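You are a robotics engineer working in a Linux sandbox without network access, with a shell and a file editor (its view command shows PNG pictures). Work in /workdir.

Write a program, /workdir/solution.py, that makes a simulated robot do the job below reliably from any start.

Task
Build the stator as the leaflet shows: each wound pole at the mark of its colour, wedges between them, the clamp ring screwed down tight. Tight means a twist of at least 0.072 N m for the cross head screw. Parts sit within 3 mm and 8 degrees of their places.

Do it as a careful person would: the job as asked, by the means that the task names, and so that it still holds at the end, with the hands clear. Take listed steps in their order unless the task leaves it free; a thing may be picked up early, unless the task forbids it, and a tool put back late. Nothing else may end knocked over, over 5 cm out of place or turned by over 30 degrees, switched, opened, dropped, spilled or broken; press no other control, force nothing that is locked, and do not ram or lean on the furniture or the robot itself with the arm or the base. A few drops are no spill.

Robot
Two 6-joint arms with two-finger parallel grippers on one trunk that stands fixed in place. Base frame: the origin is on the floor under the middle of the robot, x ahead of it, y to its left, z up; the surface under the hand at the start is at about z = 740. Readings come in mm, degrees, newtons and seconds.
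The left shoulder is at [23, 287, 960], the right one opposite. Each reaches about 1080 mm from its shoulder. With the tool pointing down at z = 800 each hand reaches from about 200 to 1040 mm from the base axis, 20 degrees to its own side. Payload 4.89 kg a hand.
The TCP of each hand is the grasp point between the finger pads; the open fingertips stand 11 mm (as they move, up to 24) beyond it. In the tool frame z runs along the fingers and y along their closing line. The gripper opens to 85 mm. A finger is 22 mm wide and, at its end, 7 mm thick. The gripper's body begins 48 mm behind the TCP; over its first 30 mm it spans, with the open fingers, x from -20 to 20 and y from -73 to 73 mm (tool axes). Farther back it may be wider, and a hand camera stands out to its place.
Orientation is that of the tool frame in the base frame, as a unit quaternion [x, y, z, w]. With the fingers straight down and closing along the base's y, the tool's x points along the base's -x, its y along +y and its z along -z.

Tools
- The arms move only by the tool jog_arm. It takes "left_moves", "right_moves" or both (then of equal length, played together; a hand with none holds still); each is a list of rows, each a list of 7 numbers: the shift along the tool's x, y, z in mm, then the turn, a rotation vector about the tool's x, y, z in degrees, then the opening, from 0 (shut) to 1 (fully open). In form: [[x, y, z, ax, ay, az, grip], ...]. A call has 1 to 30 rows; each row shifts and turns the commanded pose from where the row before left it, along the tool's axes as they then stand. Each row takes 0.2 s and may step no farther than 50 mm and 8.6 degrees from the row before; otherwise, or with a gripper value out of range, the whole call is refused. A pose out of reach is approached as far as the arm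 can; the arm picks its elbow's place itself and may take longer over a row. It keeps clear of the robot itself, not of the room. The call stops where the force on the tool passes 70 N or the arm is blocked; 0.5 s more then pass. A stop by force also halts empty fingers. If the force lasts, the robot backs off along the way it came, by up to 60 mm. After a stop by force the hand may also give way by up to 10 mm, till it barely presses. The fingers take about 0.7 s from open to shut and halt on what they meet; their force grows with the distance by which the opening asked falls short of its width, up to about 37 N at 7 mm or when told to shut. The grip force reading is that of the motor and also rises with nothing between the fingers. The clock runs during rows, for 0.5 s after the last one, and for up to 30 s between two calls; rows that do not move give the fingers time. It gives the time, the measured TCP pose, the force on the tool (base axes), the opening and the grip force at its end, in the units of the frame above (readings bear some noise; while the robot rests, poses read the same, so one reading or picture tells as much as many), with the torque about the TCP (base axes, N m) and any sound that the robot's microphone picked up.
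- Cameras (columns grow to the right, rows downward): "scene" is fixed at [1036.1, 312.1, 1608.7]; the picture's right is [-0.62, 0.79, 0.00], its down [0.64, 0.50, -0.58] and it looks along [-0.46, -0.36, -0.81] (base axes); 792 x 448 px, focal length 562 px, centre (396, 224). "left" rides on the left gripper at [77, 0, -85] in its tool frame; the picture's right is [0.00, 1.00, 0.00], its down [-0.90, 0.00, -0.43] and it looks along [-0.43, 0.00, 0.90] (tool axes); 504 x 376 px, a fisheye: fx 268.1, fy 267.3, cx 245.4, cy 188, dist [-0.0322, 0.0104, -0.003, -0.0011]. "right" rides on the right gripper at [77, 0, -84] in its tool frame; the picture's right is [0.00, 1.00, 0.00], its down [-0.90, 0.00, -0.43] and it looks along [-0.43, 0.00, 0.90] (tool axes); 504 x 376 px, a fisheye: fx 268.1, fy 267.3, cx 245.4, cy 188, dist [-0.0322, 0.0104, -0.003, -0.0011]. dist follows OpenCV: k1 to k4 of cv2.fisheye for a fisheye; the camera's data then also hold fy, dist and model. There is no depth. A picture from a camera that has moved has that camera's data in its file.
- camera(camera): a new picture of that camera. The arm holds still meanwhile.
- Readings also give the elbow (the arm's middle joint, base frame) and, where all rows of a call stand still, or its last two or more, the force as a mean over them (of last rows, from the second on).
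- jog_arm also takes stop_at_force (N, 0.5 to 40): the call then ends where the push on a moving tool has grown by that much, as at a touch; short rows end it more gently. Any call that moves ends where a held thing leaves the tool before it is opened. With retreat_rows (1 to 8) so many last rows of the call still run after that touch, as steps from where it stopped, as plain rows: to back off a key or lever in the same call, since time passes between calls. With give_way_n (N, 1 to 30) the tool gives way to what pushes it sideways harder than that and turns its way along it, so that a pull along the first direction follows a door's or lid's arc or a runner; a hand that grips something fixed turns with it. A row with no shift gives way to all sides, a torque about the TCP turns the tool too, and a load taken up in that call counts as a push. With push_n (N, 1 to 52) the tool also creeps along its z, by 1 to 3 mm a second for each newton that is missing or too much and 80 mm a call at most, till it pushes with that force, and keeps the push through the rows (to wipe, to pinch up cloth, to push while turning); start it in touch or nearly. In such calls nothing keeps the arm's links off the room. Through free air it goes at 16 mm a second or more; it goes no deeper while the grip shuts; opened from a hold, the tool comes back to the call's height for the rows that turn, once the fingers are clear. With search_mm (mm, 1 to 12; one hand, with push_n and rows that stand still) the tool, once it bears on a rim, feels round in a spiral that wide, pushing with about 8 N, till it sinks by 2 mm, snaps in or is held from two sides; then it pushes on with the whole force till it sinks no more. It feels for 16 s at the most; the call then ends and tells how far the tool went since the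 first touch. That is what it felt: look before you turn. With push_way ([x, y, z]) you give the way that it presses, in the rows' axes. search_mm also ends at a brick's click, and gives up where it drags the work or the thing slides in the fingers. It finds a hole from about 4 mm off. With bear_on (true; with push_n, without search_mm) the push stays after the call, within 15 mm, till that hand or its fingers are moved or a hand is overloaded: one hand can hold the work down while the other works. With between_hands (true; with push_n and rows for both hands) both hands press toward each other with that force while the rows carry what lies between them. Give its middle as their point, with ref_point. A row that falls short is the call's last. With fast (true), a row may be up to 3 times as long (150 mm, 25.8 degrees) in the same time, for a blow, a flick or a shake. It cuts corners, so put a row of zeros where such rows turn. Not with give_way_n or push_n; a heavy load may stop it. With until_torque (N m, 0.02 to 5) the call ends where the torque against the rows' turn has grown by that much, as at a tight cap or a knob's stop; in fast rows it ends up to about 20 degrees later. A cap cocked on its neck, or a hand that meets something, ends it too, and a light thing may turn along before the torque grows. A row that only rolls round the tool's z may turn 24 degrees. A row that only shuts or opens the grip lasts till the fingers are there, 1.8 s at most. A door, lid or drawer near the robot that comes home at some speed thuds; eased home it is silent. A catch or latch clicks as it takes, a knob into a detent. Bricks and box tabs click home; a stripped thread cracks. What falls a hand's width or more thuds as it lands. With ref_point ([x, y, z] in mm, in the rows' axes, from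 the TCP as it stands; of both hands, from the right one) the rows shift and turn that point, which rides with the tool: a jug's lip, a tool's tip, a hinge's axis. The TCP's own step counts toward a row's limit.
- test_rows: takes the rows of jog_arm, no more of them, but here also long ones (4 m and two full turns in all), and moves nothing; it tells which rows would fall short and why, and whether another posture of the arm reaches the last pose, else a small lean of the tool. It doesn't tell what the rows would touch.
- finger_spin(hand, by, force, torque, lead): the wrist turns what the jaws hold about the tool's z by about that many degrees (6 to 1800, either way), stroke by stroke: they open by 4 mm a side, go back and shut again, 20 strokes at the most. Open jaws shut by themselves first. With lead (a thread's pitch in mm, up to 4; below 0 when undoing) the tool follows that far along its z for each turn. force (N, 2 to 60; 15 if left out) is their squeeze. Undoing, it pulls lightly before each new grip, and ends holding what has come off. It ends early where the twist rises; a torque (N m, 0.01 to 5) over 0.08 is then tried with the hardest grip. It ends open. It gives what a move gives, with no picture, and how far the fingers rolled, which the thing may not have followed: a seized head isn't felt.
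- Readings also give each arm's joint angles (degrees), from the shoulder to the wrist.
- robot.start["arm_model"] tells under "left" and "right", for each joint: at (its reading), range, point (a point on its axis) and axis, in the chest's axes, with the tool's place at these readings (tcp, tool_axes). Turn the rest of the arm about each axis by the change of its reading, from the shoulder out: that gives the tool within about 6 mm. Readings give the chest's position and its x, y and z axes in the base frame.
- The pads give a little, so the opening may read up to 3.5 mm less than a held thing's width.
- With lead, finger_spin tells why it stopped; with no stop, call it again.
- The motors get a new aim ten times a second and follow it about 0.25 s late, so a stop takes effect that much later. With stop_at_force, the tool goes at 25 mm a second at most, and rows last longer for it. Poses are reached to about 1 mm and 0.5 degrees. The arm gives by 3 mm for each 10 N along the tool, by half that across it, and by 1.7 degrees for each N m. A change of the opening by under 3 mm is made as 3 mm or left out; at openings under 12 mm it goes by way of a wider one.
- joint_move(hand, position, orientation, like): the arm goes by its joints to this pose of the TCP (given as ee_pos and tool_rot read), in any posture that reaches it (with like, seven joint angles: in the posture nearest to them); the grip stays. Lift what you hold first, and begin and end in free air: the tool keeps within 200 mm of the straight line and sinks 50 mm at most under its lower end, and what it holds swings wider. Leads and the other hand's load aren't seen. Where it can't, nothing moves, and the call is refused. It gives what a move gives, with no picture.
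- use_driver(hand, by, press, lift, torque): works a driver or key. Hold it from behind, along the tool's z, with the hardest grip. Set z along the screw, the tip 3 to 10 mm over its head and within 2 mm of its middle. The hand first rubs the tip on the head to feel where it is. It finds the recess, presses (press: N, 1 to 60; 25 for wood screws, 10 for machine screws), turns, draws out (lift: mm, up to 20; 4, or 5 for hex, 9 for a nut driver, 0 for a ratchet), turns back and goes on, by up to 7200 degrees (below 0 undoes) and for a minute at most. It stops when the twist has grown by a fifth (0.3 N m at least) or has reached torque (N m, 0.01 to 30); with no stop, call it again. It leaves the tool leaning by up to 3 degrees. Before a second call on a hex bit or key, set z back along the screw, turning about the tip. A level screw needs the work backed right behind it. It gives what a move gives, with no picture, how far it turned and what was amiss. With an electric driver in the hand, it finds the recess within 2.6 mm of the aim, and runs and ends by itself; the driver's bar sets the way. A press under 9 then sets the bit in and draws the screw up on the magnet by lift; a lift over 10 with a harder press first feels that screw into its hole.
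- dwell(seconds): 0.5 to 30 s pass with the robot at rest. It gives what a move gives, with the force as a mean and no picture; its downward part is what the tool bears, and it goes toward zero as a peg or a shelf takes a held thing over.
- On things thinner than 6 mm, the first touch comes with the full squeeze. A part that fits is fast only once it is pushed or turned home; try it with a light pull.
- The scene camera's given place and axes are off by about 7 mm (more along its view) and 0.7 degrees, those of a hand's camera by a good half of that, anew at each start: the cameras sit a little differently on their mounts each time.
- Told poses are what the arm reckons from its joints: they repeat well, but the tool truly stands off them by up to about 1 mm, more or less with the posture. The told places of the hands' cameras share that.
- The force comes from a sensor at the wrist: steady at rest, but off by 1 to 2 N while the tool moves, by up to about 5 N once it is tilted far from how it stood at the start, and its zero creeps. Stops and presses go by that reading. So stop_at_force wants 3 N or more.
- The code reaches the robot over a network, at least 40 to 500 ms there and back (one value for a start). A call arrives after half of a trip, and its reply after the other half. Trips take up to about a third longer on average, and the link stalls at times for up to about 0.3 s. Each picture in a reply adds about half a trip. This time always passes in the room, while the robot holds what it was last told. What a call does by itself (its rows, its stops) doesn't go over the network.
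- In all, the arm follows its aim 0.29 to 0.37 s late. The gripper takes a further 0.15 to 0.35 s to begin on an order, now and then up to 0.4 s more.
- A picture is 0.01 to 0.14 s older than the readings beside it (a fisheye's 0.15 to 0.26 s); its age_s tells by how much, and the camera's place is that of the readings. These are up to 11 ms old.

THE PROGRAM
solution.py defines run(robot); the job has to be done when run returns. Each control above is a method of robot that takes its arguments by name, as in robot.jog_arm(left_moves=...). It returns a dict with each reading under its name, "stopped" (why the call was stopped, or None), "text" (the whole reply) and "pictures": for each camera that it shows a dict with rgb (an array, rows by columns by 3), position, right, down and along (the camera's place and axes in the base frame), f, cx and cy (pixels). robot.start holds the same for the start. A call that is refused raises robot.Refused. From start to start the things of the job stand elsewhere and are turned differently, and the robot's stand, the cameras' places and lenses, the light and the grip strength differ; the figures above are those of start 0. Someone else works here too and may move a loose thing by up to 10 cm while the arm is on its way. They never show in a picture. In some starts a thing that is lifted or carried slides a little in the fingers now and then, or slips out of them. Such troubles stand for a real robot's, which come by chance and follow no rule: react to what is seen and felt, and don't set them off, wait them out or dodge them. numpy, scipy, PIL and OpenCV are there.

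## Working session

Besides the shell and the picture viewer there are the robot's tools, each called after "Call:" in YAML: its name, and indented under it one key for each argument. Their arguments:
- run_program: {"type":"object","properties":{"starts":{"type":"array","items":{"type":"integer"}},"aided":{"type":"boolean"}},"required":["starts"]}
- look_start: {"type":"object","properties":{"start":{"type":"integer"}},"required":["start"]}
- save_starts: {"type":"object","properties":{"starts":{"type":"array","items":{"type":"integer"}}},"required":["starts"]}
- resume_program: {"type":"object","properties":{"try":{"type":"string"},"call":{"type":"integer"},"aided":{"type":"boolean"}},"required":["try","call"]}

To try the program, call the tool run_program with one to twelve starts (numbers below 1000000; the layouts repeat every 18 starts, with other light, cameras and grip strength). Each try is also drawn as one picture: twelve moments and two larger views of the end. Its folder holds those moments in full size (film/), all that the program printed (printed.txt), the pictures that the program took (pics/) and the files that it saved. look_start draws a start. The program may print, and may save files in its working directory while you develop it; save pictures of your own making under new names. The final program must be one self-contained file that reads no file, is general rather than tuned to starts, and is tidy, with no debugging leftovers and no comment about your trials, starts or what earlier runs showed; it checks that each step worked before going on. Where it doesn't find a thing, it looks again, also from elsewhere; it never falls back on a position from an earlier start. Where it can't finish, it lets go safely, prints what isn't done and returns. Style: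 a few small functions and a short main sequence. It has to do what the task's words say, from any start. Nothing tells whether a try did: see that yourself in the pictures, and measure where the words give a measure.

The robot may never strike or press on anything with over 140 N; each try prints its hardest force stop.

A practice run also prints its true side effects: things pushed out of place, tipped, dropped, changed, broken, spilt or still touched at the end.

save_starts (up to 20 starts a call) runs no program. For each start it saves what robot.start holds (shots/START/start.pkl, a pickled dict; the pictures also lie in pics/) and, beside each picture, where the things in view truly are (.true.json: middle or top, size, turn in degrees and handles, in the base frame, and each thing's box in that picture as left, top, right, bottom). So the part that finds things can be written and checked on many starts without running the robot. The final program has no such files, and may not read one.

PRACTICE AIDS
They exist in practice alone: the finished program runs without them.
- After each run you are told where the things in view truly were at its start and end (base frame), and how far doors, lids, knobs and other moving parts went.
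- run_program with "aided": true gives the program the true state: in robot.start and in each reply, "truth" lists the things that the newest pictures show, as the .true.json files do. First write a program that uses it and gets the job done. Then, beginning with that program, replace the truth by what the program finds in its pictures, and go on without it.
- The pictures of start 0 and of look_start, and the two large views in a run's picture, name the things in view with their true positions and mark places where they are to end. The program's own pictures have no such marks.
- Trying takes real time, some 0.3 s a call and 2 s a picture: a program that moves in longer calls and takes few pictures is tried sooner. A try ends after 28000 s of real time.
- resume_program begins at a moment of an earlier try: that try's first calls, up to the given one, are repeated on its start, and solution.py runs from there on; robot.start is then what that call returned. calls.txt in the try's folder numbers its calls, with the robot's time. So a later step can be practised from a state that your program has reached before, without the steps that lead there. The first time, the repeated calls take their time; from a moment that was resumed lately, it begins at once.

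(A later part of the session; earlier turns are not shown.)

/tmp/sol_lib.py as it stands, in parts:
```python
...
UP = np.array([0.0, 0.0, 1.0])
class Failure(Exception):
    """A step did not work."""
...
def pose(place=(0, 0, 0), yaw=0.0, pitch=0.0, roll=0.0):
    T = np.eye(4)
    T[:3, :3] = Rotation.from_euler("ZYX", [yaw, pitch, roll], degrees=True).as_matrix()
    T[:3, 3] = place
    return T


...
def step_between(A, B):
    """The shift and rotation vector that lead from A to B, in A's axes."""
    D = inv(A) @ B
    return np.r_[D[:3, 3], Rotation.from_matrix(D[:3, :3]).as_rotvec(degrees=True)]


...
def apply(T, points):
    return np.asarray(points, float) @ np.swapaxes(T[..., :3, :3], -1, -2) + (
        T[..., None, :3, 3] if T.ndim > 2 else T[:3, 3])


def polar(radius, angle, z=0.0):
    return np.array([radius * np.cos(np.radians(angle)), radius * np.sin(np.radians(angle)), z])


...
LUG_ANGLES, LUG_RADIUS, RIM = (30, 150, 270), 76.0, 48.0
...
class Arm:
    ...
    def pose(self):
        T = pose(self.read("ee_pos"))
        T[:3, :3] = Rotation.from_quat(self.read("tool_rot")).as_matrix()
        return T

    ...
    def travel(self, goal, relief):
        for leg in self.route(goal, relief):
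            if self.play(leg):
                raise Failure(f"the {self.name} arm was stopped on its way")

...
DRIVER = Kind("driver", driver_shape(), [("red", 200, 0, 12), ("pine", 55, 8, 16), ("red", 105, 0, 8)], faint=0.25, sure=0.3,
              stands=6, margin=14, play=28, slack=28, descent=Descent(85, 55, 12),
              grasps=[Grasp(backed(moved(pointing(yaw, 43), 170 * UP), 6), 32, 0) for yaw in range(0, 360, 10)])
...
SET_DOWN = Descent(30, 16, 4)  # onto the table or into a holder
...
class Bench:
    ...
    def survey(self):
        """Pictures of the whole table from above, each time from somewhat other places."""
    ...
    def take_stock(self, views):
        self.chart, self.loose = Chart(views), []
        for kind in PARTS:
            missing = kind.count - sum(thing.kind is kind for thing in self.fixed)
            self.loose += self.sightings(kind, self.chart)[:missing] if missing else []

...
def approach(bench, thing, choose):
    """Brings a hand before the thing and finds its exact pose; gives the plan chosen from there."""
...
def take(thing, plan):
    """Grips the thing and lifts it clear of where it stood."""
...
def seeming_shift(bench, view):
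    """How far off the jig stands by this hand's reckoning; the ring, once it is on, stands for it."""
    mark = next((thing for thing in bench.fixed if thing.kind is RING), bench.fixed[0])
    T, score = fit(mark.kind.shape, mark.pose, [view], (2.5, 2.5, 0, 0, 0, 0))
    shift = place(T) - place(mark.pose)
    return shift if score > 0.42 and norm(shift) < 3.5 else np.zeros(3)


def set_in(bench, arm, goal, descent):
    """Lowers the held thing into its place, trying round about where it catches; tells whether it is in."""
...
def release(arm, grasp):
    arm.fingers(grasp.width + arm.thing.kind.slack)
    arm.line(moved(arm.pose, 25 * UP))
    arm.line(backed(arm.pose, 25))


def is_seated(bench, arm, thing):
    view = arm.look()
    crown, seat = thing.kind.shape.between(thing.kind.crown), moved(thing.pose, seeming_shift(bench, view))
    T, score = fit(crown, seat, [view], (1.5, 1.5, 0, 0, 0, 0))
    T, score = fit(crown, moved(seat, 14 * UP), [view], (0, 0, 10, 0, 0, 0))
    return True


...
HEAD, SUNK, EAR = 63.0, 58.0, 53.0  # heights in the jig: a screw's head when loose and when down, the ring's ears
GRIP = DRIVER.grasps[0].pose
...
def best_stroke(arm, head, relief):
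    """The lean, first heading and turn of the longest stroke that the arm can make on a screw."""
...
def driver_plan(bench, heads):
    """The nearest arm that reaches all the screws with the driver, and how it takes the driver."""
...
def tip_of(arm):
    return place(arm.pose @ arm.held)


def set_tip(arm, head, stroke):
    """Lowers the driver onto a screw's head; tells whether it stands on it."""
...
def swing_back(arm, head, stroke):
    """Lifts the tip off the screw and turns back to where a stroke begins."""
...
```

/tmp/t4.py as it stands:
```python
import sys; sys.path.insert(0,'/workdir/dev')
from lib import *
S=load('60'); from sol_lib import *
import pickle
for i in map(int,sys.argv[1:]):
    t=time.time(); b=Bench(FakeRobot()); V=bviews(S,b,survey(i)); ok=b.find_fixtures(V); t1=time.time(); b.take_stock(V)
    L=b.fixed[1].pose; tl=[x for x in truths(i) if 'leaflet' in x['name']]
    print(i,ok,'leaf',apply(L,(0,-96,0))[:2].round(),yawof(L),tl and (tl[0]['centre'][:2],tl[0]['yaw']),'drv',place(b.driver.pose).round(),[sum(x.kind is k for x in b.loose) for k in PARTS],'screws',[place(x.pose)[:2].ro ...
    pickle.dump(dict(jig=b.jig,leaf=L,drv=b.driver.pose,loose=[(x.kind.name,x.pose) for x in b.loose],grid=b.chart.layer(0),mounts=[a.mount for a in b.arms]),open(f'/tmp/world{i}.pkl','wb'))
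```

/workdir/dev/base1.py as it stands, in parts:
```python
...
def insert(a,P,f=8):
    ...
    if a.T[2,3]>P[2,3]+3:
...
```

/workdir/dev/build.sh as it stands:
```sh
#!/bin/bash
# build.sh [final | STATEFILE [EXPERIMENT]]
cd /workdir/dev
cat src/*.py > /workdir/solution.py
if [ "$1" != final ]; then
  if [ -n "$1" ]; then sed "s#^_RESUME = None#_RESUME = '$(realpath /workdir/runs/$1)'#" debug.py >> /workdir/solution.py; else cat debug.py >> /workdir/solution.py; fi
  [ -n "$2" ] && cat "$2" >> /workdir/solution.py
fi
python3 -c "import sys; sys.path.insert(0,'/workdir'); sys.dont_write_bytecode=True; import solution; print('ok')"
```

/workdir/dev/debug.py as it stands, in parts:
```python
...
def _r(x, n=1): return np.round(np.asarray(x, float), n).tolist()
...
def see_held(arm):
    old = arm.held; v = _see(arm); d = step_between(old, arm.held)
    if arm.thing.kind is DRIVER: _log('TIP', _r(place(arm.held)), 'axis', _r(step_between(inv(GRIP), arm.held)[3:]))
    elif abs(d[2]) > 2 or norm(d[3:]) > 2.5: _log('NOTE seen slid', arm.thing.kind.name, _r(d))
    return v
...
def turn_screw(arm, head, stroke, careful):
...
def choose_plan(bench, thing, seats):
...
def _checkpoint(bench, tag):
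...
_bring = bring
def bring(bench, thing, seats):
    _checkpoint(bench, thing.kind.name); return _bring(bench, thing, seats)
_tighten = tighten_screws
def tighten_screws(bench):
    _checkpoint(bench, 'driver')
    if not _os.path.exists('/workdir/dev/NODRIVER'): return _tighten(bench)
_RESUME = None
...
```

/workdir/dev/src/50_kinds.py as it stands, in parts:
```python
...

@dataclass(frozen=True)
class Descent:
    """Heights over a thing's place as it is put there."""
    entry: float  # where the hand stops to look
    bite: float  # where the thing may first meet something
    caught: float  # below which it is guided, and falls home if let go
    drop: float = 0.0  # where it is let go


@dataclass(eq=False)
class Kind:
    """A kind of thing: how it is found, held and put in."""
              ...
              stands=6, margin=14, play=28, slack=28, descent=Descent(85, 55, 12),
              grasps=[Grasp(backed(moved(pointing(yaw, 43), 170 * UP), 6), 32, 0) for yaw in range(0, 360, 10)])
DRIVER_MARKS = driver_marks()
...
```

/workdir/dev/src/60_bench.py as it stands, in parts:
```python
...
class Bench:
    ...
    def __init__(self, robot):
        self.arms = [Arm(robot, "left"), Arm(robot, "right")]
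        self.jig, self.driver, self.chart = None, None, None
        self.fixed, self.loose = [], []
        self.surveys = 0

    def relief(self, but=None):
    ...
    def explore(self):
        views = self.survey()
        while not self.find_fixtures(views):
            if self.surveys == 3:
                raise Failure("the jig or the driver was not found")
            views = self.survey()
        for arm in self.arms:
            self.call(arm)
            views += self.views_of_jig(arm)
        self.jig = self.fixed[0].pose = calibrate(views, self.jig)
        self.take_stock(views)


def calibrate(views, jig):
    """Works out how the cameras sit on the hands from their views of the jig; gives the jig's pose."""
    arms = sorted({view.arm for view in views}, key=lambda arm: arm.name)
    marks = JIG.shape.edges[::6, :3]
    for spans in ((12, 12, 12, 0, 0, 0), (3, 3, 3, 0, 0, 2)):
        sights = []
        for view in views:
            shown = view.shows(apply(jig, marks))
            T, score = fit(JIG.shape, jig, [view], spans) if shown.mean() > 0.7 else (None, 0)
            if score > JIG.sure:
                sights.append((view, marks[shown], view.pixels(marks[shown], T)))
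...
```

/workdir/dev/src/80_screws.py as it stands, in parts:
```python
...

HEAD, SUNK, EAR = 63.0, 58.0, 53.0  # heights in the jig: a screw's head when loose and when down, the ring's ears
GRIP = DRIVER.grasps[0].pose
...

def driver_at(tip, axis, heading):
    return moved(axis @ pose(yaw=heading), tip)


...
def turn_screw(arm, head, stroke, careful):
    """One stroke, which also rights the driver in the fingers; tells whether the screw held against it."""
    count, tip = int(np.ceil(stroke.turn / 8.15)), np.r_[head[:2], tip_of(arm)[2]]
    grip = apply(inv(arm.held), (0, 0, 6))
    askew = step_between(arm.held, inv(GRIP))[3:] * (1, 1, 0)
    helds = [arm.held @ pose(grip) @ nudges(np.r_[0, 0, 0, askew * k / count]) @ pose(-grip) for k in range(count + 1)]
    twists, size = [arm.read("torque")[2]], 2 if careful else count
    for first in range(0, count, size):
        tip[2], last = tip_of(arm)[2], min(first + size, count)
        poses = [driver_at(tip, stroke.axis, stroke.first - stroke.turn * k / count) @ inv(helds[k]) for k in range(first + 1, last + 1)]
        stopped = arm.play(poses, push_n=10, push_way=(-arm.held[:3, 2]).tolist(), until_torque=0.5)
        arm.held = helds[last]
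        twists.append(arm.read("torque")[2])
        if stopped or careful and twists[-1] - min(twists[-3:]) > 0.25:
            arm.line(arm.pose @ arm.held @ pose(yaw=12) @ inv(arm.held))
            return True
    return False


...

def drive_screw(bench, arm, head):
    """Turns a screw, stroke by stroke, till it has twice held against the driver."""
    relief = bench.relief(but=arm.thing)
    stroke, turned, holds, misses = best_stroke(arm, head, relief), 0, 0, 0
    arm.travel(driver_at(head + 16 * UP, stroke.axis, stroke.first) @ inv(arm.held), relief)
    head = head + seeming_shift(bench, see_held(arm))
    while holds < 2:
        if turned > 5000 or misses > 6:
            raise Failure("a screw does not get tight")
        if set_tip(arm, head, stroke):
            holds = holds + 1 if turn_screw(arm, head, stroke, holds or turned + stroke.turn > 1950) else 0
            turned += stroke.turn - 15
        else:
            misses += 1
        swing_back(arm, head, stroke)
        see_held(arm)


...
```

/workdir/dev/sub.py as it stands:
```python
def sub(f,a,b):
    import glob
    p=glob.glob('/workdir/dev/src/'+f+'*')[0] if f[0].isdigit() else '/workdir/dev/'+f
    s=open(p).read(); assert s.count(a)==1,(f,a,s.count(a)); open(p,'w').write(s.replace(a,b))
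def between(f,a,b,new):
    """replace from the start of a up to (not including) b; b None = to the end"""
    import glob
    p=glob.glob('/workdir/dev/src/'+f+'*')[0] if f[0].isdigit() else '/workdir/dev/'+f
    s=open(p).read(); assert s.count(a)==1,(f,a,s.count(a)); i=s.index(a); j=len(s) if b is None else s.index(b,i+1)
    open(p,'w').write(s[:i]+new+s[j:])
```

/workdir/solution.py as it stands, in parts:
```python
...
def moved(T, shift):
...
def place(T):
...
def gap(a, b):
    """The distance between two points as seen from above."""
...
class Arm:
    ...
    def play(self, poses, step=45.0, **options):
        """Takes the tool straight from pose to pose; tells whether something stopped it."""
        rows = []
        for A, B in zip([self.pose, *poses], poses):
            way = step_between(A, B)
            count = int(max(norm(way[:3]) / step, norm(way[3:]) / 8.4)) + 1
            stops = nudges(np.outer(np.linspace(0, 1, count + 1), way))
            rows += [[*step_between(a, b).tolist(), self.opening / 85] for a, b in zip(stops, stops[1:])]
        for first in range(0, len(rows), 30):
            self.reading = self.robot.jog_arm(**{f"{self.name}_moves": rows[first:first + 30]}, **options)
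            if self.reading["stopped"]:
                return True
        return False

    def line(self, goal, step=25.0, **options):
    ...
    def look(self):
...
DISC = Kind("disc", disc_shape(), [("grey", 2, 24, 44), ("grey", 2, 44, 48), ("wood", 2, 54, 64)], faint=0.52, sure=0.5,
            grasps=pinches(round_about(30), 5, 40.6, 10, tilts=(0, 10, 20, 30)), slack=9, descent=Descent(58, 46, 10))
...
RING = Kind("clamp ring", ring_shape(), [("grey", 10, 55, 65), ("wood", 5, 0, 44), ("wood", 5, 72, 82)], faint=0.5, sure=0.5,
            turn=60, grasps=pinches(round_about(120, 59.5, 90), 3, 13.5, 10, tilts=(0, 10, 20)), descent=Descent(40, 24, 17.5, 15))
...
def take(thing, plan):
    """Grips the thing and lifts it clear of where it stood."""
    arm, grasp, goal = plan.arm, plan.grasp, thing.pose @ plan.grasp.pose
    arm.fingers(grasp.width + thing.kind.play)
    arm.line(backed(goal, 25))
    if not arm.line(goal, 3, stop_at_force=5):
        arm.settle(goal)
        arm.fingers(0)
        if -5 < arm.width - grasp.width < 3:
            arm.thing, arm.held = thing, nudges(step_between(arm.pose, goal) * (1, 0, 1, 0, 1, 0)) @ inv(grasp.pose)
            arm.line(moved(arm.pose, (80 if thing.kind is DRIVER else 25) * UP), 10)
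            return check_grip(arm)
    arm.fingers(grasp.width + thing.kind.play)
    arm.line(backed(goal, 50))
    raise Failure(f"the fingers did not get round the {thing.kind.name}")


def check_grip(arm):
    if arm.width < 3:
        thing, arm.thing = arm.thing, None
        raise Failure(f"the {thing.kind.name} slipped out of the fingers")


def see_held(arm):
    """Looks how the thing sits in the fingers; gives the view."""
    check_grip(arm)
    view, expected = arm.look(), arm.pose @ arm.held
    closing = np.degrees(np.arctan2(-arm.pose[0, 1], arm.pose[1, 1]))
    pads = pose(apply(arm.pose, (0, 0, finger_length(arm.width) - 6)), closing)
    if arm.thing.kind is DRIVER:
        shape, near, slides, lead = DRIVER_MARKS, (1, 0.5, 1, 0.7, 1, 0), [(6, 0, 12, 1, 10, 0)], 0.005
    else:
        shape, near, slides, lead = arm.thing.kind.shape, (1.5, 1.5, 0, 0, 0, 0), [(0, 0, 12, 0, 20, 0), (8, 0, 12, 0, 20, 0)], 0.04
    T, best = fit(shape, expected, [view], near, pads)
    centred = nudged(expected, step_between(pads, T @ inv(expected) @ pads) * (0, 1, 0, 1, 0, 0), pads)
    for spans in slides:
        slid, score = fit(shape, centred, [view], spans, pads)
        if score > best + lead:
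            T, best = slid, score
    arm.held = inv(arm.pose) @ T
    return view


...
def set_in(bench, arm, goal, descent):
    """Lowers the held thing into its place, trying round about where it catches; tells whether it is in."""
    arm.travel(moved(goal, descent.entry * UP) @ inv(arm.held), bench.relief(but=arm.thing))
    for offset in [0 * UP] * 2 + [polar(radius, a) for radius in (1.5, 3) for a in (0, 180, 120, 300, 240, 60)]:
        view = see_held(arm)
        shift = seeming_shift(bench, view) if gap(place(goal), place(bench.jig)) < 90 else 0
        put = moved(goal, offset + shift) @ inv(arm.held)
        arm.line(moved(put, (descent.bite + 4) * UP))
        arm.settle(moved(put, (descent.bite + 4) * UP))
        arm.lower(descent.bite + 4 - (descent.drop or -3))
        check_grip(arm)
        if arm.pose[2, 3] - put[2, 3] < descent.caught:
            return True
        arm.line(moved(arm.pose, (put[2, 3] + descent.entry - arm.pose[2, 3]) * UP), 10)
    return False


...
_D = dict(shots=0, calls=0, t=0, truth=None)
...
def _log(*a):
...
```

View /workdir/runs/025_start1/film.png

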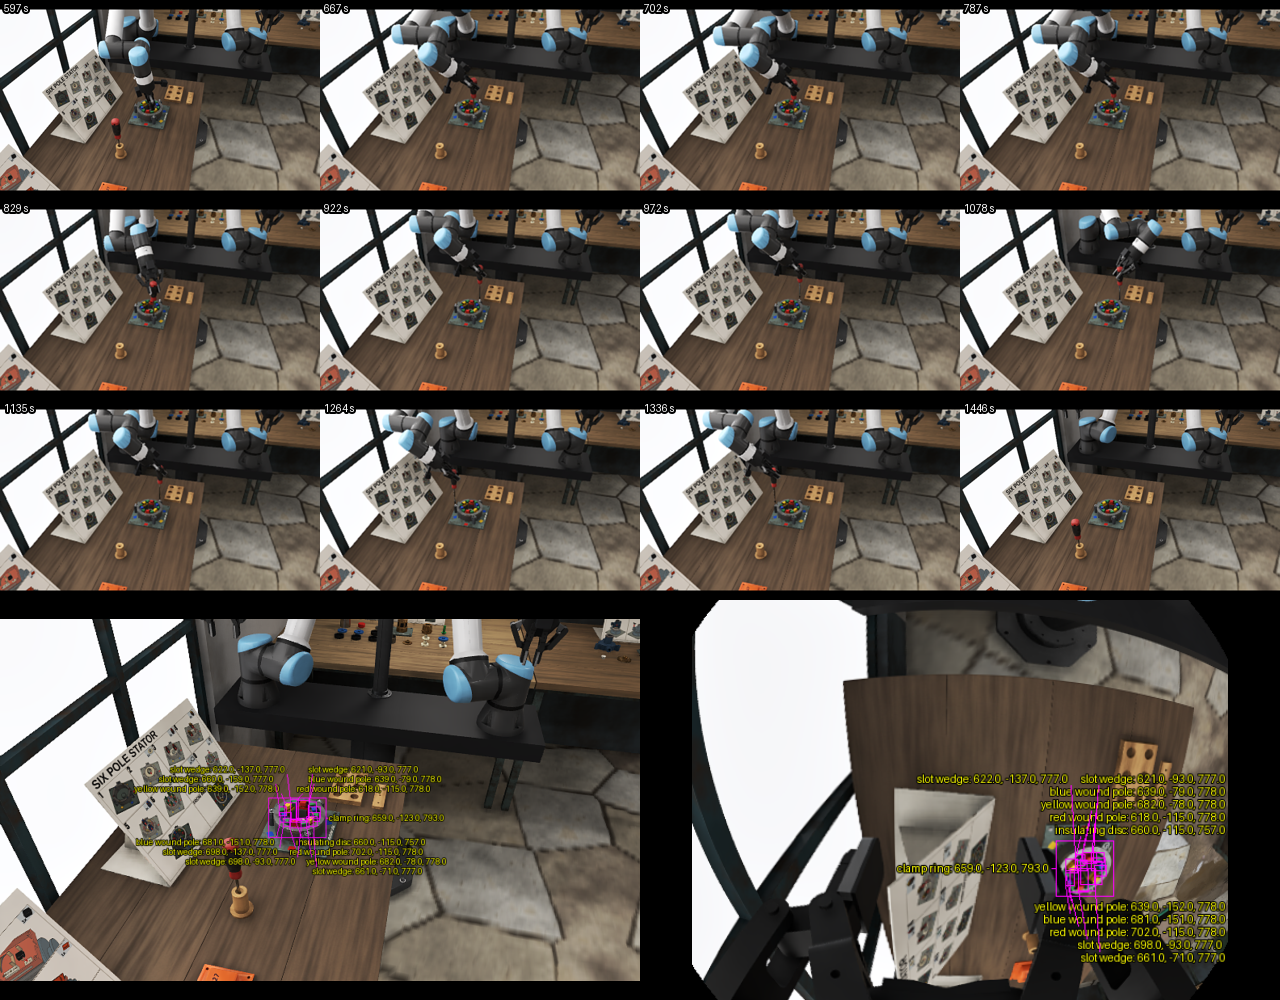

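```bash
cd /workdir; cat > dev/mz.sh <<'E'
#!/bin/bash
# twist profiles of the careful strokes
awk '/set_tip\/lower/{for(i=1;i<=NF;i++) if($i=="Mz") s=$(i+1); n=0} /mv .*turn_screw/{for(i=1;i<=NF;i++) if($i=="Mz") s=s" "$(i+1); if($0~/stopped/) s=s"!"; n++} /STROKE/{ if(n>1) {t=$0; sub(/STROKE tip/,"",t); print s "  || " t} }' $1/log.txt | cut -c1-210
E
chmod +x dev/mz.sh; dev/mz.sh runs/025_start1; sed -n '/^\[634 /,/^\[648 /p' runs/025_start1/log.txt | cut -c1-220
```

```text
0.05 0.0 0.07 0.0 -0.05 -0.05 -0.06 -0.04 -0.02 0.05 0.09 0.17 0.22  || [464 811s]  [-0.4, 0.7, -4.8] -> [0.7, 0.7, -6.1]  False
0.01 0.0 0.03 0.06 -0.06 -0.05 -0.05 -0.08 -0.02 0.05 0.12 0.18 0.22  || [481 836s]  [-0.4, 0.4, -5.4] -> [0.2, 0.3, -7.1]  False
0.01 0.03 0.01 0.02 -0.01 -0.07 -0.01 0.13 0.31 -0.14  || [499 863s]  [-0.4, 0.3, -5.9] -> [0.2, 0.8, -7.6] held False
0.0 0.02 0.01 0.35 -0.07  || [510 879s]  [-0.5, -0.1, -6.2] -> [0.1, 0.1, -7.5] held False
0.0 0.05 -0.06 -0.01 -0.06 -0.09 -0.1 -0.04 0.03 0.06 0.13 0.16 0.26  || [602 1080s]  [1.3, -0.6, -5.4] -> [0.5, 0.6, -6.6]  (18.0, [780.0, 798.0], [1.0, -0.3])
-0.02 0.01 -0.03 -0.04 -0.06 -0.09 -0.1 -0.03 -0.01 0.04 0.17 0.19 0.22  || [619 1106s]  [1.8, -0.3, -5.5] -> [0.6, 0.5, -6.9]  (-161.0, [780.0, 798.0], [1.0, -0.3])
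0.01 -0.04 0.0 -0.02 -0.03 -0.01 0.1 0.21 0.39 -0.15  || [633 1129s]  [0.8, -0.5, -5.4] -> [-0.5, 0.9, -6.8] held (94.0, [780.0, 798.0], [1.0, -0.3])
-0.04 0.03 0.02 0.46 -0.09  || [645 1146s]  [-0.9, 0.4, -4.0] -> [-0.2, 0.8, -10.2] held (86.0, [780.0, 798.0], [1.0, -0.3])
-0.01 -0.03 -0.01 -0.07 -0.1 -0.12 -0.07 -0.01 0.06 0.11 0.23 0.23 0.26  || [740 1357s]  [-0.5, 1.1, -5.5] -> [-0.2, -0.2, -7.2]  (7.0, [780.0, 798.0], [-0.2, 1.0])
0.01 -0.02 -0.07 -0.11 -0.1 -0.06 -0.07 0.01 0.06 0.1 0.19 0.24 0.21  || [758 1384s]  [-0.0, 0.6, -5.2] -> [-0.2, 0.1, -6.8]  (-174.0, [780.0, 798.0], [-0.2, 1.0])
-0.01 -0.04 -0.02 -0.12 -0.07 0.02 0.16 0.35 -0.11  || [772 1406s]  [-0.5, 0.8, -6.0] -> [0.5, 1.1, -7.3] held (98.0, [780.0, 798.0], [-0.2, 1.0])
0.01 -0.04 0.38 -0.1  || [781 1420s]  [0.0, -0.6, -4.6] -> [0.3, -1.0, -7.2] held (90.0, [780.0, 798.0], [-0.2, 1.0])
[634 1130s]   mv drive_screw/swing_back r 1  [600.3, -76.0, 988.9] F [-1.5, -0.1, -1.2] Mz -0.09 w 31.5  
[635 1133s]   mv drive_screw/swing_back r 15  [588.5, -69.9, 989.9] F [0.4, -0.3, -2.6] Mz -0.03 w 31.5  
[636 1133s] FIT see_held/see_held driver pic [95] 0.19->0.64 d [-0.1, -0.4, -2.0, -0.4, -0.5, -0.0] at [593.4, -74.9, 812.9] 118 
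[636 1133s] FIT see_held/see_held driver pic [95] 0.34->0.65 d [-0.1, 0.0, -2.0, 0.0, -0.6, -0.0] at [593.4, -74.8, 812.9] 118 
[636 1133s] TIP [125.0, -1.2, 125.5] axis [-0.3, -0.8, -10.0]
[637 1135s]   mv drive_screw/set_tip r 1  [588.7, -69.7, 983.1] F [0.3, -0.3, -2.2] Mz -0.01 w 31.5  
[638 1136s]   mv drive_screw/set_tip r 1  [587.8, -69.8, 982.5] F [0.5, -0.3, -2.2] Mz 0.01 w 31.5  
[639 1137s]   mv drive_screw/set_tip r 1  [587.0, -71.1, 983.5] F [0.0, 0.0, -2.2] Mz 0.0 w 31.5  
[640 1138s]   mv drive_screw/set_tip r 1  [586.7, -70.1, 983.2] F [0.5, -0.2, -2.3] Mz 0.01 w 31.5  
[641 1141s]   mv set_tip/lower r 18 {'stop_at_force': 3} [586.4, -69.8, 975.9] F [0.1, -0.3, -1.0] Mz -0.04 w 31.5 stopped in row 10 (right hand): the force on the tool changed by as much as was asked; the commanded pose
[642 1142s]   mv turn_screw/turn_screw r 2 {'push_n': 10, 'until_torque': 0.5} [590.8, -69.2, 970.9] F [0.9, 0.1, -1.5] Mz 0.03 w 31.5  
[643 1143s]   mv turn_screw/turn_screw r 2 {'push_n': 10, 'until_torque': 0.5} [592.6, -68.7, 969.8] F [0.3, -0.4, 9.2] Mz 0.02 w 31.5  
[644 1144s]   mv turn_screw/turn_screw r 2 {'push_n': 10, 'until_torque': 0.5} [594.8, -68.3, 969.7] F [0.7, 0.2, 8.2] Mz 0.46 w 31.5  
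[645 1146s]   mv turn_screw/turn_screw r 2  [592.7, -68.2, 969.7] F [1.4, 0.3, 7.9] Mz -0.09 w 31.5  
[645 1146s] STROKE tip [-0.9, 0.4, -4.0] -> [-0.2, 0.8, -10.2] held (86.0, [780.0, 798.0], [1.0, -0.3])
[646 1147s]   mv drive_screw/swing_back r 2  [592.8, -68.2, 991.5] F [-0.2, 0.4, -2.9] Mz -0.05 w 31.5  
[647 1148s]   mv drive_screw/swing_back r 5  [587.4, -70.7, 991.0] F [0.3, -0.1, -2.8] Mz -0.01 w 31.5  
[648 1148s] FIT see_held/see_held driver pic [96] 0.22->0.53 d [2.1, -0.8, 2.1, -0.2, 0.9, -0.0] at [593.7, -76.4, 816.5] 118 
```

```bash
cd /workdir/dev; python3 - <<'E'
import sys; sys.path.insert(0,'/workdir/dev')
from sub import *
sub('50','170 * UP), 6), 32, 0)','170 * UP), 12), 32, 0)')
sub('80','pose(yaw=12)','pose(yaw=8)')
sub('80','''HEAD, SUNK, EAR = 63.0, 58.0, 53.0  # heights in the jig: a screw's head when loose and when down, the ring's ears''','''HEAD, EAR = 63.0, 53.0  # heights in the jig: a loose screw's head and the ring's ears
FREE_RUN = 1950  # how far a screw turns at least before it comes down on the ring''')
sub('80','''def driver_at(''','''@dataclass
class Screw:
    head: np.ndarray
    turned: float = 0.0
    holds: int = 0  # how many strokes in a row it has withstood


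def driver_at(''')
between('80','def drive_screw',None,'''def sits_well(arm):
    """Whether the driver's handle still lies near the middle of the pads."""
    across, _, height = apply(inv(arm.held), (0, 0, 6))
    return abs(across) < 10 and 160 < height < 186


def drive_screw(bench, arm, screw):
    """Turns a screw, stroke by stroke, till it has twice held against the driver or that needs a new grip."""
    relief, misses = bench.relief(but=arm.thing), 0
    stroke = best_stroke(arm, screw.head, relief)
    arm.travel(driver_at(screw.head + 16 * UP, stroke.axis, stroke.first) @ inv(arm.held), relief)
    head = screw.head + seeming_shift(bench, see_held(arm))
    while screw.holds < 2 and sits_well(arm):
        if screw.turned > 3 * FREE_RUN or misses > 4:
            raise Failure("a screw does not get tight")
        if set_tip(arm, head, stroke):
            held = turn_screw(arm, head, stroke, screw.holds or screw.turned + stroke.turn > FREE_RUN)
            screw.holds, screw.turned, misses = screw.holds + 1 if held else 0, screw.turned + stroke.turn - 15, 0
        else:
            misses += 1
        swing_back(arm, head, stroke)
        see_held(arm)


def use_driver(bench, screws):
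    """Takes the driver from its stand, works on the screws while it sits well, and puts it back."""
    driver = bench.driver
    plan = approach(bench, driver, lambda: driver_plan(bench, [screw.head for screw in screws]))
    arm = plan.arm
    take(driver, plan)
    see_held(arm)
    driver.pose[:2, 3] = tip_of(arm)[:2]
    try:
        if not sits_well(arm):
            raise Failure("the driver sits badly in the fingers")
        for screw in screws:
            if sits_well(arm):
                drive_screw(bench, arm, screw)
    finally:
        if arm.thing:
            set_in(bench, arm, driver.pose, DRIVER.descent)
            release(arm, plan.grasp)


def tighten_screws(bench):
    screws = [Screw(apply(bench.jig, polar(LUG_RADIUS, a, HEAD))) for a in LUG_ANGLES]
    while screws:
        bench.attempt(use_driver, screws)
        screws = [screw for screw in screws if screw.holds < 2]
''')
between('70','def bring(',None,'''def bring(bench, kind, seats):
    """Takes a part to one of the seats, which is then struck off, or to a better place on the table."""
    thing = next((thing for thing in bench.loose if thing.kind is kind), None)
    if thing is None:
        raise Failure(f"a {kind.name} was not found")
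    plan = approach(bench, thing, lambda: choose_plan(bench, thing, sum(seats, [])))
    arm, others = plan.arm, [seat for seat in seats if all(T is not plan.goal for T in seat)]
    to_seat = len(others) < len(seats)
    take(thing, plan)
    if not set_in(bench, arm, plan.goal, kind.descent if to_seat else SET_DOWN):
        set_in(bench, arm, thing.pose, SET_DOWN)
        release(arm, plan.grasp)
        raise Failure(f"the {kind.name} does not go in")
    release(arm, plan.grasp)
    thing.pose = plan.goal
    if to_seat:
        if not is_seated(bench, arm, thing):
            raise Failure(f"the {kind.name} does not sit in its place")
        seats[:] = others
        bench.loose.remove(thing)
        bench.fixed.append(thing)


def install(bench, kind, seats):
    """Fills all the seats with parts of a kind; each seat is a list of like poses in the jig."""
    seats = [[bench.jig @ T for T in seat] for seat in seats]
    while seats:
        bench.attempt(bring, kind, seats)
''')
sub('60','self.surveys = 0\n','self.surveys, self.setbacks = 0, 0\n')
sub('60','''        self.take_stock(views)
''','''        self.take_stock(views)

    def attempt(self, step, *details):
        """Tries a step; if it fails, looks over the table anew for the next try."""
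        try:
            step(self, *details)
        except Failure as failure:
            self.setbacks += 1
            if self.setbacks > 3:
                raise
            print(f"Looking again: {failure}.")
            self.take_stock(self.survey())
''')
sub('50','@dataclass(eq=False)\nclass Thing','@dataclass(eq=False)\nclass Thing')
sub('debug.py','''def bring(bench, thing, seats):
    _checkpoint(bench, thing.kind.name); return _bring(bench, thing, seats)''','''def bring(bench, kind, seats):
    _checkpoint(bench, kind.name); return _bring(bench, kind, seats)''')
sub('debug.py',"'axis', _r(step_between(inv(GRIP), arm.held)[3:]))","'axis', _r(step_between(inv(GRIP), arm.held)[3:5]), 'pad', _r(apply(inv(arm.held), (0, 0, 6))))")
E
./build.sh; cat sum.sh; OMP_NUM_THREADS=1 timeout 550 python3 /tmp/t4.py 0 2 5 11 14 2>&1 | tail -30
```

```text
ok
#!/bin/bash
for d in /workdir/runs/$1*; do echo "== $(basename $d)"; grep -E 'SLID|FAILURE|END|Traceback|Error|NOTE' $d/log.txt | cut -c1-200; done
0 True leaf [ 731. -438.] 11.7 ([732.0, -439.0], -168.0) drv [ 949. -178.  746.] [1, 2, 2, 2, 6, 1, 3] screws [[433.0, 78.0], [469.0, 78.0], [504.0, 78.0]] 6 8
2 True leaf [1198.  -66.] 90.1 [] drv [930. 198. 746.] [1, 2, 2, 2, 6, 1, 3] screws [[677.0, -282.0], [676.0, -246.0], [676.0, -318.0]] 6 8
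5 True leaf [ 703. -445.] 4.3 ([703.0, -442.0], -176.0) drv [1008. -189.  746.] [1, 2, 2, 2, 6, 1, 3] screws [[521.0, 74.0], [557.0, 73.0], [488.0, 74.0]] 6 9
11 True leaf [1196.   80.] 79.5 [] drv [928. 301. 746.] [1, 2, 2, 2, 6, 1, 3] screws [[673.0, -147.0], [674.0, -183.0], [674.0, -219.0]] 6 9
14 True leaf [ 684. -493.] 6.7 ([686.0, -486.0], -173.0) drv [ 996. -230.  746.] [1, 2, 2, 2, 6, 1, 3] screws [[481.0, 22.0], [517.0, 21.0], [553.0, 20.0]] 6 8
```

```bash
cd /workdir/dev; ls NODRIVER 2>/dev/null; ./build.sh; grep -n "_RESUME = " ../solution.py; grep -n "def attempt\|def use_driver\|def sits_well\|def bring" ../solution.py
```

```text
ok
1299:_RESUME = None
820:    def attempt(self, step, *details):
1015:def bring(bench, kind, seats):
1132:def sits_well(arm):
1156:def use_driver(bench, screws):
1293:def bring(bench, kind, seats):
```

Call:
run_program:
  starts: [2,5]
  aided: true

```text
start 2: the program ran to its end; ended at 376 s after 177 calls; force stops 0; side effects: none; picture: runs/026_start2/film.png
truly, at the start (base frame, mm): insulating disc middle [995.0, 73.0, 749.0], turned -117.0 degrees; red wound pole middle [735.0, -21.0, 768.0], turned -5.0 degrees; yellow wound pole middle [680.0, 73.0, 768.0], turned -144.0 degrees; blue wound pole middle [816.0, 243.0, 768.0], turned 13.0 degrees; red wound pole middle [838.0, 116.0, 768.0], turned -21.0 degrees; yellow wound pole middle [783.0, 95.0, 768.0], turned 3.0 degrees; blue wound pole middle [706.0, 145.0, 768.0], turned -1.0 degrees; slot wedge middle [744.0, -250.0, 771.0], turned 0.0 degrees; slot wedge middle [744.0, -300.0, 771.0], turned 0.0 degrees; slot wedge middle [744.0, -350.0, 771.0], turned 0.0 degrees; slot wedge middle [794.0, -250.0, 771.0], turned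 0.0 degrees; slot wedge middle [794.0, -300.0, 771.0], turned 0.0 degrees; slot wedge middle [794.0, -350.0, 771.0], turned 0.0 degrees; clamp ring middle [950.0, -318.0, 745.0], turned -39.0 degrees; cross head screw middle [675.0, -280.0, 753.0], turned -90.0 degrees; cross head screw middle [675.0, -316.0, 753.0], turned -90.0 degrees
truly, at the end (base frame, mm): insulating disc middle [865.0, -90.0, 757.0], turned -143.0 degrees; red wound pole middle [865.0, -133.0, 778.0], turned -90.0 degrees; yellow wound pole middle [680.0, 73.0, 768.0], turned -144.0 degrees; blue wound pole middle [816.0, 243.0, 768.0], turned 13.0 degrees; red wound pole middle [798.0, 137.0, 756.0], turned 152.0 degrees; yellow wound pole middle [783.0, 95.0, 768.0], turned 3.0 degrees; blue wound pole middle [706.0, 145.0, 768.0], turned -1.0 degrees; slot wedge middle [744.0, -250.0, 771.0], turned 0.0 degrees; slot wedge middle [744.0, -300.0, 771.0], turned 0.0 degrees; slot wedge middle [744.0, -350.0, 771.0], turned 0.0 degrees; slot wedge middle [794.0, -250.0, 771.0], turned 0.0 degrees; slot wedge middle [794.0, -300.0, 771.0], turned 0.0 degrees; slot wedge middle [794.0, -350.0, 771.0], turned 0.0 degrees; clamp ring middle [950.0, -318.0, 745.0], turned -39.0 degrees; cross head screw middle [675.0, -244.0, 753.0], turned -90.0 degrees; cross head screw middle [675.0, -280.0, 753.0], turned -90.0 degrees
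Looking again: the left arm was stopped on its way.
Looking again: the red pole is not where it was.
Looking again: the red pole is not where it was.
Not done: the red pole is not where it was.

start 5: the program ran to its end; ended at 1527 s after 893 calls; force stops 0; side effects: none; picture: runs/026_start5/film.png
truly, at the start (base frame, mm): insulating disc middle [881.0, -196.0, 749.0], turned -129.0 degrees; red wound pole middle [840.0, -71.0, 768.0], turned -74.0 degrees; yellow wound pole middle [918.0, -78.0, 768.0], turned -109.0 degrees; blue wound pole middle [1020.0, -71.0, 768.0], turned -93.0 degrees; red wound pole middle [790.0, 53.0, 768.0], turned -5.0 degrees; yellow wound pole middle [905.0, 65.0, 768.0], turned -83.0 degrees; blue wound pole middle [981.0, 22.0, 768.0], turned -100.0 degrees; slot wedge middle [550.0, 5.0, 771.0], turned -90.0 degrees; slot wedge middle [500.0, 5.0, 771.0], turned -90.0 degrees; slot wedge middle [450.0, 5.0, 771.0], turned -90.0 degrees; slot wedge middle [550.0, -45.0, 771.0], turned -90.0 degrees; slot wedge middle [500.0, -45.0, 771.0], turned -90.0 degrees; slot wedge middle [450.0, -45.0, 771.0], turned -90.0 degrees; clamp ring middle [501.0, -207.0, 745.0], turned -120.0 degrees; cross head screw middle [556.0, 75.0, 753.0], turned 180.0 degrees; cross head screw middle [520.0, 75.0, 753.0], turned 180.0 degrees
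truly, at the end (base frame, mm): insulating disc middle [710.0, -115.0, 757.0], turned -129.0 degrees; red wound pole middle [668.0, -115.0, 778.0], turned -180.0 degrees; yellow wound pole middle [689.0, -152.0, 778.0], turned -120.0 degrees; blue wound pole middle [689.0, -78.0, 778.0], turned 120.0 degrees; red wound pole middle [753.0, -115.0, 778.0], turned 0.0 degrees; yellow wound pole middle [731.0, -78.0, 778.0], turned 60.0 degrees; blue wound pole middle [731.0, -151.0, 778.0], turned -60.0 degrees; slot wedge middle [711.0, -159.0, 777.0], turned -90.0 degrees; slot wedge middle [748.0, -137.0, 777.0], turned -31.0 degrees; slot wedge middle [747.0, -93.0, 777.0], turned 29.0 degrees; slot wedge middle [672.0, -137.0, 777.0], turned -150.0 degrees; slot wedge middle [672.0, -93.0, 777.0], turned 148.0 degrees; slot wedge middle [711.0, -70.0, 777.0], turned 90.0 degrees; clamp ring middle [710.0, -124.0, 793.0], turned 180.0 degrees; cross head screw middle [710.0, -191.0, 789.0], turned 64.0 degrees
```

```bash
cd /workdir; dev/sum.sh 026; n=$(grep -n "FAILURE" runs/026_start2/log.txt | head -1 | cut -d: -f1); sed -n "$((n-26)),$((n+3))p" runs/026_start2/log.txt | cut -c1-260
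```

```text
== 026_start2
[115 241s] SLID red pole set_in/travel tool [30.2, -45.3, 86.8] base [-39.2, 22.2, -92.0] tilt 1 -> 90 at [798.0, 137.0, 756.0] w 0.0
[115 241s] FAILURE the left arm was stopped on its way
[116 242s] SLID red pole survey/travel tool [10.2, -0.1, 36.6] base [0.3, 0.3, -38.0] tilt 90 -> 90 at [798.0, 137.0, 756.0] w 0.0
[117 246s] SLID red pole survey/travel tool [37.6, -59.1, 146.2] base [2.0, -59.1, -150.9] tilt 90 -> 90 at [798.0, 137.0, 756.0] w 0.0
[119 248s] SLID red pole survey/travel tool [-233.2, 0.3, 12.1] base [233.2, 0.3, -11.2] tilt 90 -> 90 at [798.0, 137.0, 756.0] w 0.0
[121 251s] SLID red pole survey/travel tool [-222.5, -0.9, 0.8] base [222.5, -0.9, -0.8] tilt 90 -> 90 at [798.0, 137.0, 756.0] w 0.0
[123 254s] SLID red pole park/travel tool [-80.2, -158.7, 66.4] base [79.8, -158.7, -66.9] tilt 90 -> 90 at [798.0, 137.0, 756.0] w 0.0
[135 283s] FAILURE the red pole is not where it was
[155 326s] FAILURE the red pole is not where it was
[175 370s] FAILURE the red pole is not where it was
[177 376s] END
== 026_start5
[893 1527s] END
[96 204s] FIT set_in/seeming_shift jig pic [19] 0.58->0.75 d [-0.2, 1.3, 0.0, 0.0, 0.0, 0.0] at [864.2, -89.2, 740.0] 90 | true insulatin d[0.8, -0.8, -11.0] yaw -143.0 tilt 0 z [748.0, 766.0]
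[97 205s]   mv bring/set_in r 2  [865.4, -130.8, 864.9] F [0.2, 0.3, -1.7] Mz 0.02 w 12.1  
[98 207s]   mv set_in/settle r 1  [864.2, -131.8, 863.9] F [0.7, 0.0, -0.9] Mz 0.01 w 12.1  
[99 208s]   mv set_in/settle r 1  [864.4, -130.8, 864.4] F [0.4, 0.5, -1.4] Mz 0.02 w 12.1  
[100 214s]   mv set_in/lower r 24 {'stop_at_force': 4} [865.1, -130.6, 820.1] F [0.6, -0.1, 0.9] Mz 0.01 w 12.1 stopped in row 24 (right hand): the force on the tool changed by as much as was asked; the commanded pose now  
[101 215s]   mv release/fingers r 1  [865.1, -130.6, 820.1] F [0.8, -0.5, 0.5] Mz 0.01 w 20.3  
[102 216s]   mv bring/release r 1  [864.8, -131.3, 845.2] F [-0.1, 0.0, 0.6] Mz 0.0 w 20.3  
[103 218s]   mv bring/release r 2  [865.1, -131.4, 870.1] F [0.5, 0.4, -0.3] Mz 0.01 w 20.3  
[104 218s] FIT is_seated/seeming_shift jig pic [20] 0.60->0.79 d [-0.3, 1.2, 0.0, 0.0, 0.0, 0.0] at [864.1, -89.3, 740.0] 90 | true insulatin d[0.9, -0.7, -11.0] yaw -143.0 tilt 0 z [748.0, 766.0]
[104 218s] FIT bring/is_seated  pic [20] 0.49->0.51 d [0.3, -0.3, 0.0, 0.0, 0.0, 0.0] at [864.4, -130.6, 750.0] -90 
[104 218s] FIT bring/is_seated  pic [20] 0.23->0.47 d [0.0, 0.0, -12.1, 0.0, 0.0, 0.0] at [864.1, -130.4, 751.9] -90 
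[104 218s] STATE red pole
[104 218s] PLAN red pole [835.0, 117.0, 740.0] ('left', 15, [864.0, -49.0, 750.0], [-8.0, 723.0, 813.0, 3.0, -15.0, -103.0])
[105 220s]   mv park/travel r 2  [864.5, -131.0, 930.3] F [0.1, 0.6, 0.3] Mz 0.01 w 20.3  
[106 224s]   mv park/travel r 18  [350.2, -401.8, 1148.1] F [0.4, 0.1, -0.2] Mz -0.01 w 20.3  
[107 226s]   mv approach/fingers l 1  [348.8, 399.6, 1149.5] F [-0.3, 0.0, 0.1] Mz -0.02 w 27.7  
[108 230s]   mv approach/travel l 17  [840.0, 130.9, 928.7] F [0.3, -0.5, 0.2] Mz -0.03 w 27.7  
[109 231s]   mv approach/travel l 2  [841.9, 131.9, 862.1] F [0.3, 0.2, 0.6] Mz -0.04 w 27.7  
[110 231s] FIT bring/approach red pole pic [21] 0.37->0.61 d [0.6, -1.6, 0.0, 0.0, 0.0, -0.8] at [835.9, 115.6, 740.0] -21 | true red wound d[0.8, 0.9, -1.5] yaw -21.0 tilt 0 z [740.0, 797.0]
[110 231s] PLAN red pole [836.0, 116.0, 740.0] ('left', 15, [864.0, -49.0, 750.0], [-8.0, 726.0, 813.0, 4.0, -15.0, -104.0])
[111 234s]   mv bring/take l 2  [838.9, 123.8, 836.5] F [0.7, 0.3, 0.5] Mz -0.03 w 27.7  
[112 236s]   mv bring/take l 9 {'stop_at_force': 5} [836.9, 118.3, 812.0] F [0.5, 0.4, 0.6] Mz -0.03 w 27.7  
[113 238s]   mv take/fingers l 1  [836.8, 118.3, 812.3] F [0.5, 0.0, 0.8] Mz -0.04 w 12.1  
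[114 240s]   mv bring/take l 3  [836.5, 118.0, 836.9] F [0.8, 0.1, -1.9] Mz -0.04 w 12.1  
[115 241s] SLID red pole set_in/travel tool [30.2, -45.3, 86.8] base [-39.2, 22.2, -92.0] tilt 1 -> 90 at [798.0, 137.0, 756.0] w 0.0
[115 241s]   mv set_in/travel l 2  [836.6, 117.8, 891.9] F [0.5, 0.3, -0.5] Mz -0.06 w 0.0 stopped in row 2 (left hand): the held thing left the tool; the commanded pose is now the measured one 
[115 241s] FAILURE the left arm was stopped on its way
[116 242s] SLID red pole survey/travel tool [10.2, -0.1, 36.6] base [0.3, 0.3, -38.0] tilt 90 -> 90 at [798.0, 137.0, 756.0] w 0.0
[116 242s]   mv survey/travel l 1  [836.3, 117.5, 929.9] F [0.7, 0.1, -0.1] Mz -0.06 w 0.0  
[117 246s] SLID red pole survey/travel tool [37.6, -59.1, 146.2] base [2.0, -59.1, -150.9] tilt 90 -> 90 at [798.0, 137.0, 756.0] w 0.0
```

View /workdir/runs/026_start2/film.png

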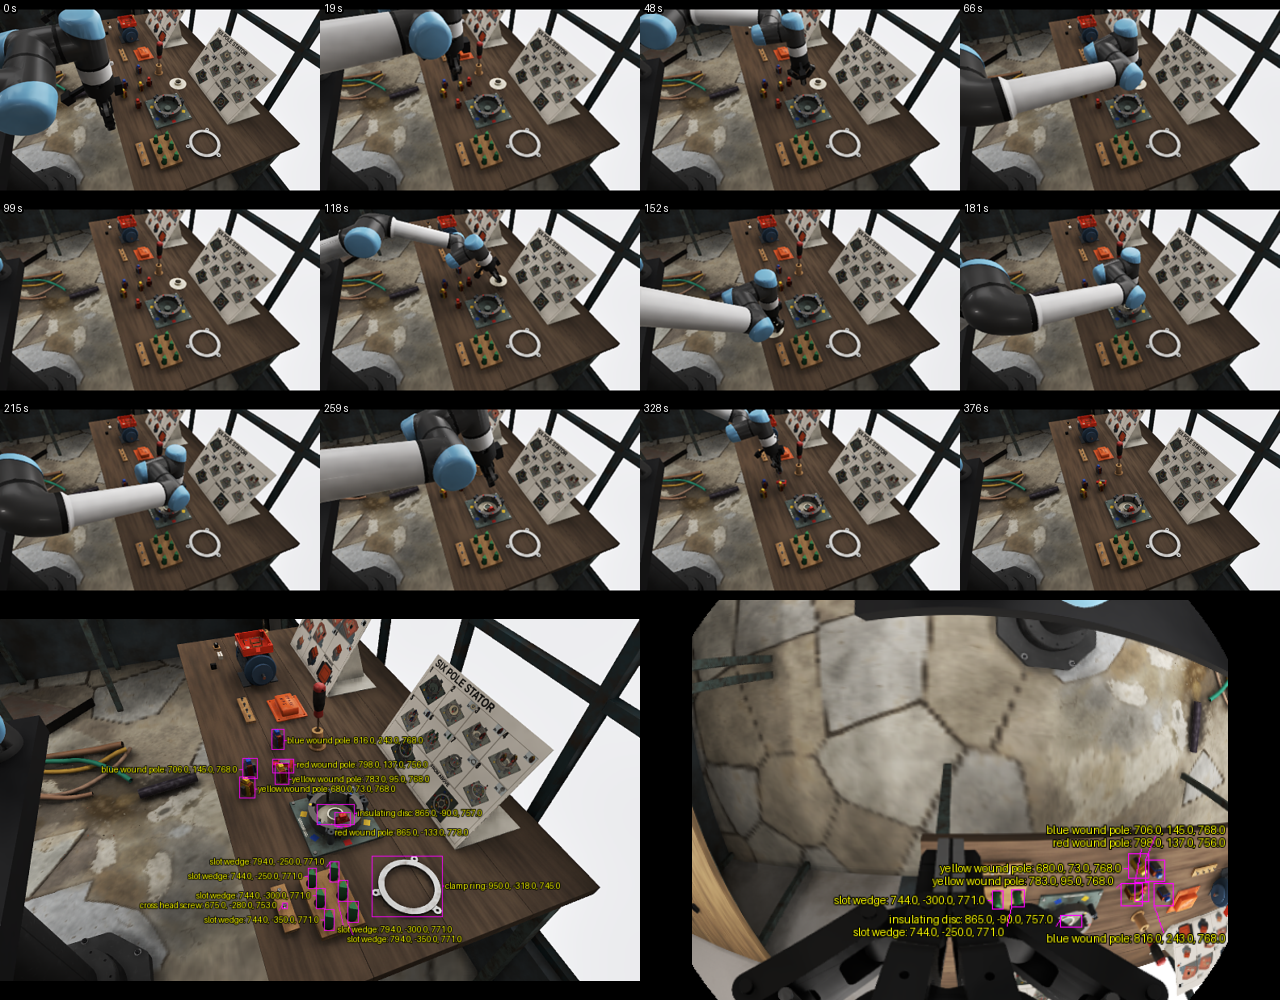

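```bash
cd /workdir/dev; python3 - <<'E'
import sys; sys.path.insert(0,'/workdir/dev')
from sub import *
between('70','def check_grip','def see_held','')
sub('70','return check_grip(arm)','return')
sub('70','''    check_grip(arm)
    view, expected''','''    view, expected''')
sub('70','''        check_grip(arm)
        if arm.pose''','''        if arm.pose''')
sub('40','''            if self.reading["stopped"]:
                return True''','''            if self.thing and not self.opening and self.width < 3:
                thing, self.thing = self.thing, None
                raise Failure(f"the {thing.kind.name} slipped out of the fingers")
            if self.reading["stopped"]:
                return True''')
E
cat > /tmp/skip.py <<'E'

_bring0 = bring
def bring(bench, kind, seats):
    try: _bring0(bench, kind, seats)
    except Failure as f:
        if 'slipped' not in str(f): raise
        arm = max(bench.arms, key=lambda a: gap(place(a.pose), a.base)); p = place(arm.pose)
        arm.line(moved(arm.pose, 40 * UP)); arm.look()
        _log('NOTE landed', _r(p), [(t['centre'], t['yaw'], t['tilt'], t['foot_top_z']) for t in _D['truth'] if kind.name.split()[-1] in t['name'] and gap(t['centre'], p) < 130 and kind.name.split()[0] in t['name']])
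        if kind in (DISC, RING): raise SystemExit
        seats.pop(); kind.count -= 1; bench.loose.remove(next(t for t in bench.loose if t.kind is kind))
E
touch NODRIVER; sed -i 's/^\[ -n/[ -n/' build.sh; ./build.sh; cat /tmp/skip.py >> ../solution.py; sed -i 's/| cut -c1-200/| cut -c1-330/' sum.sh
```

```text
ok
```

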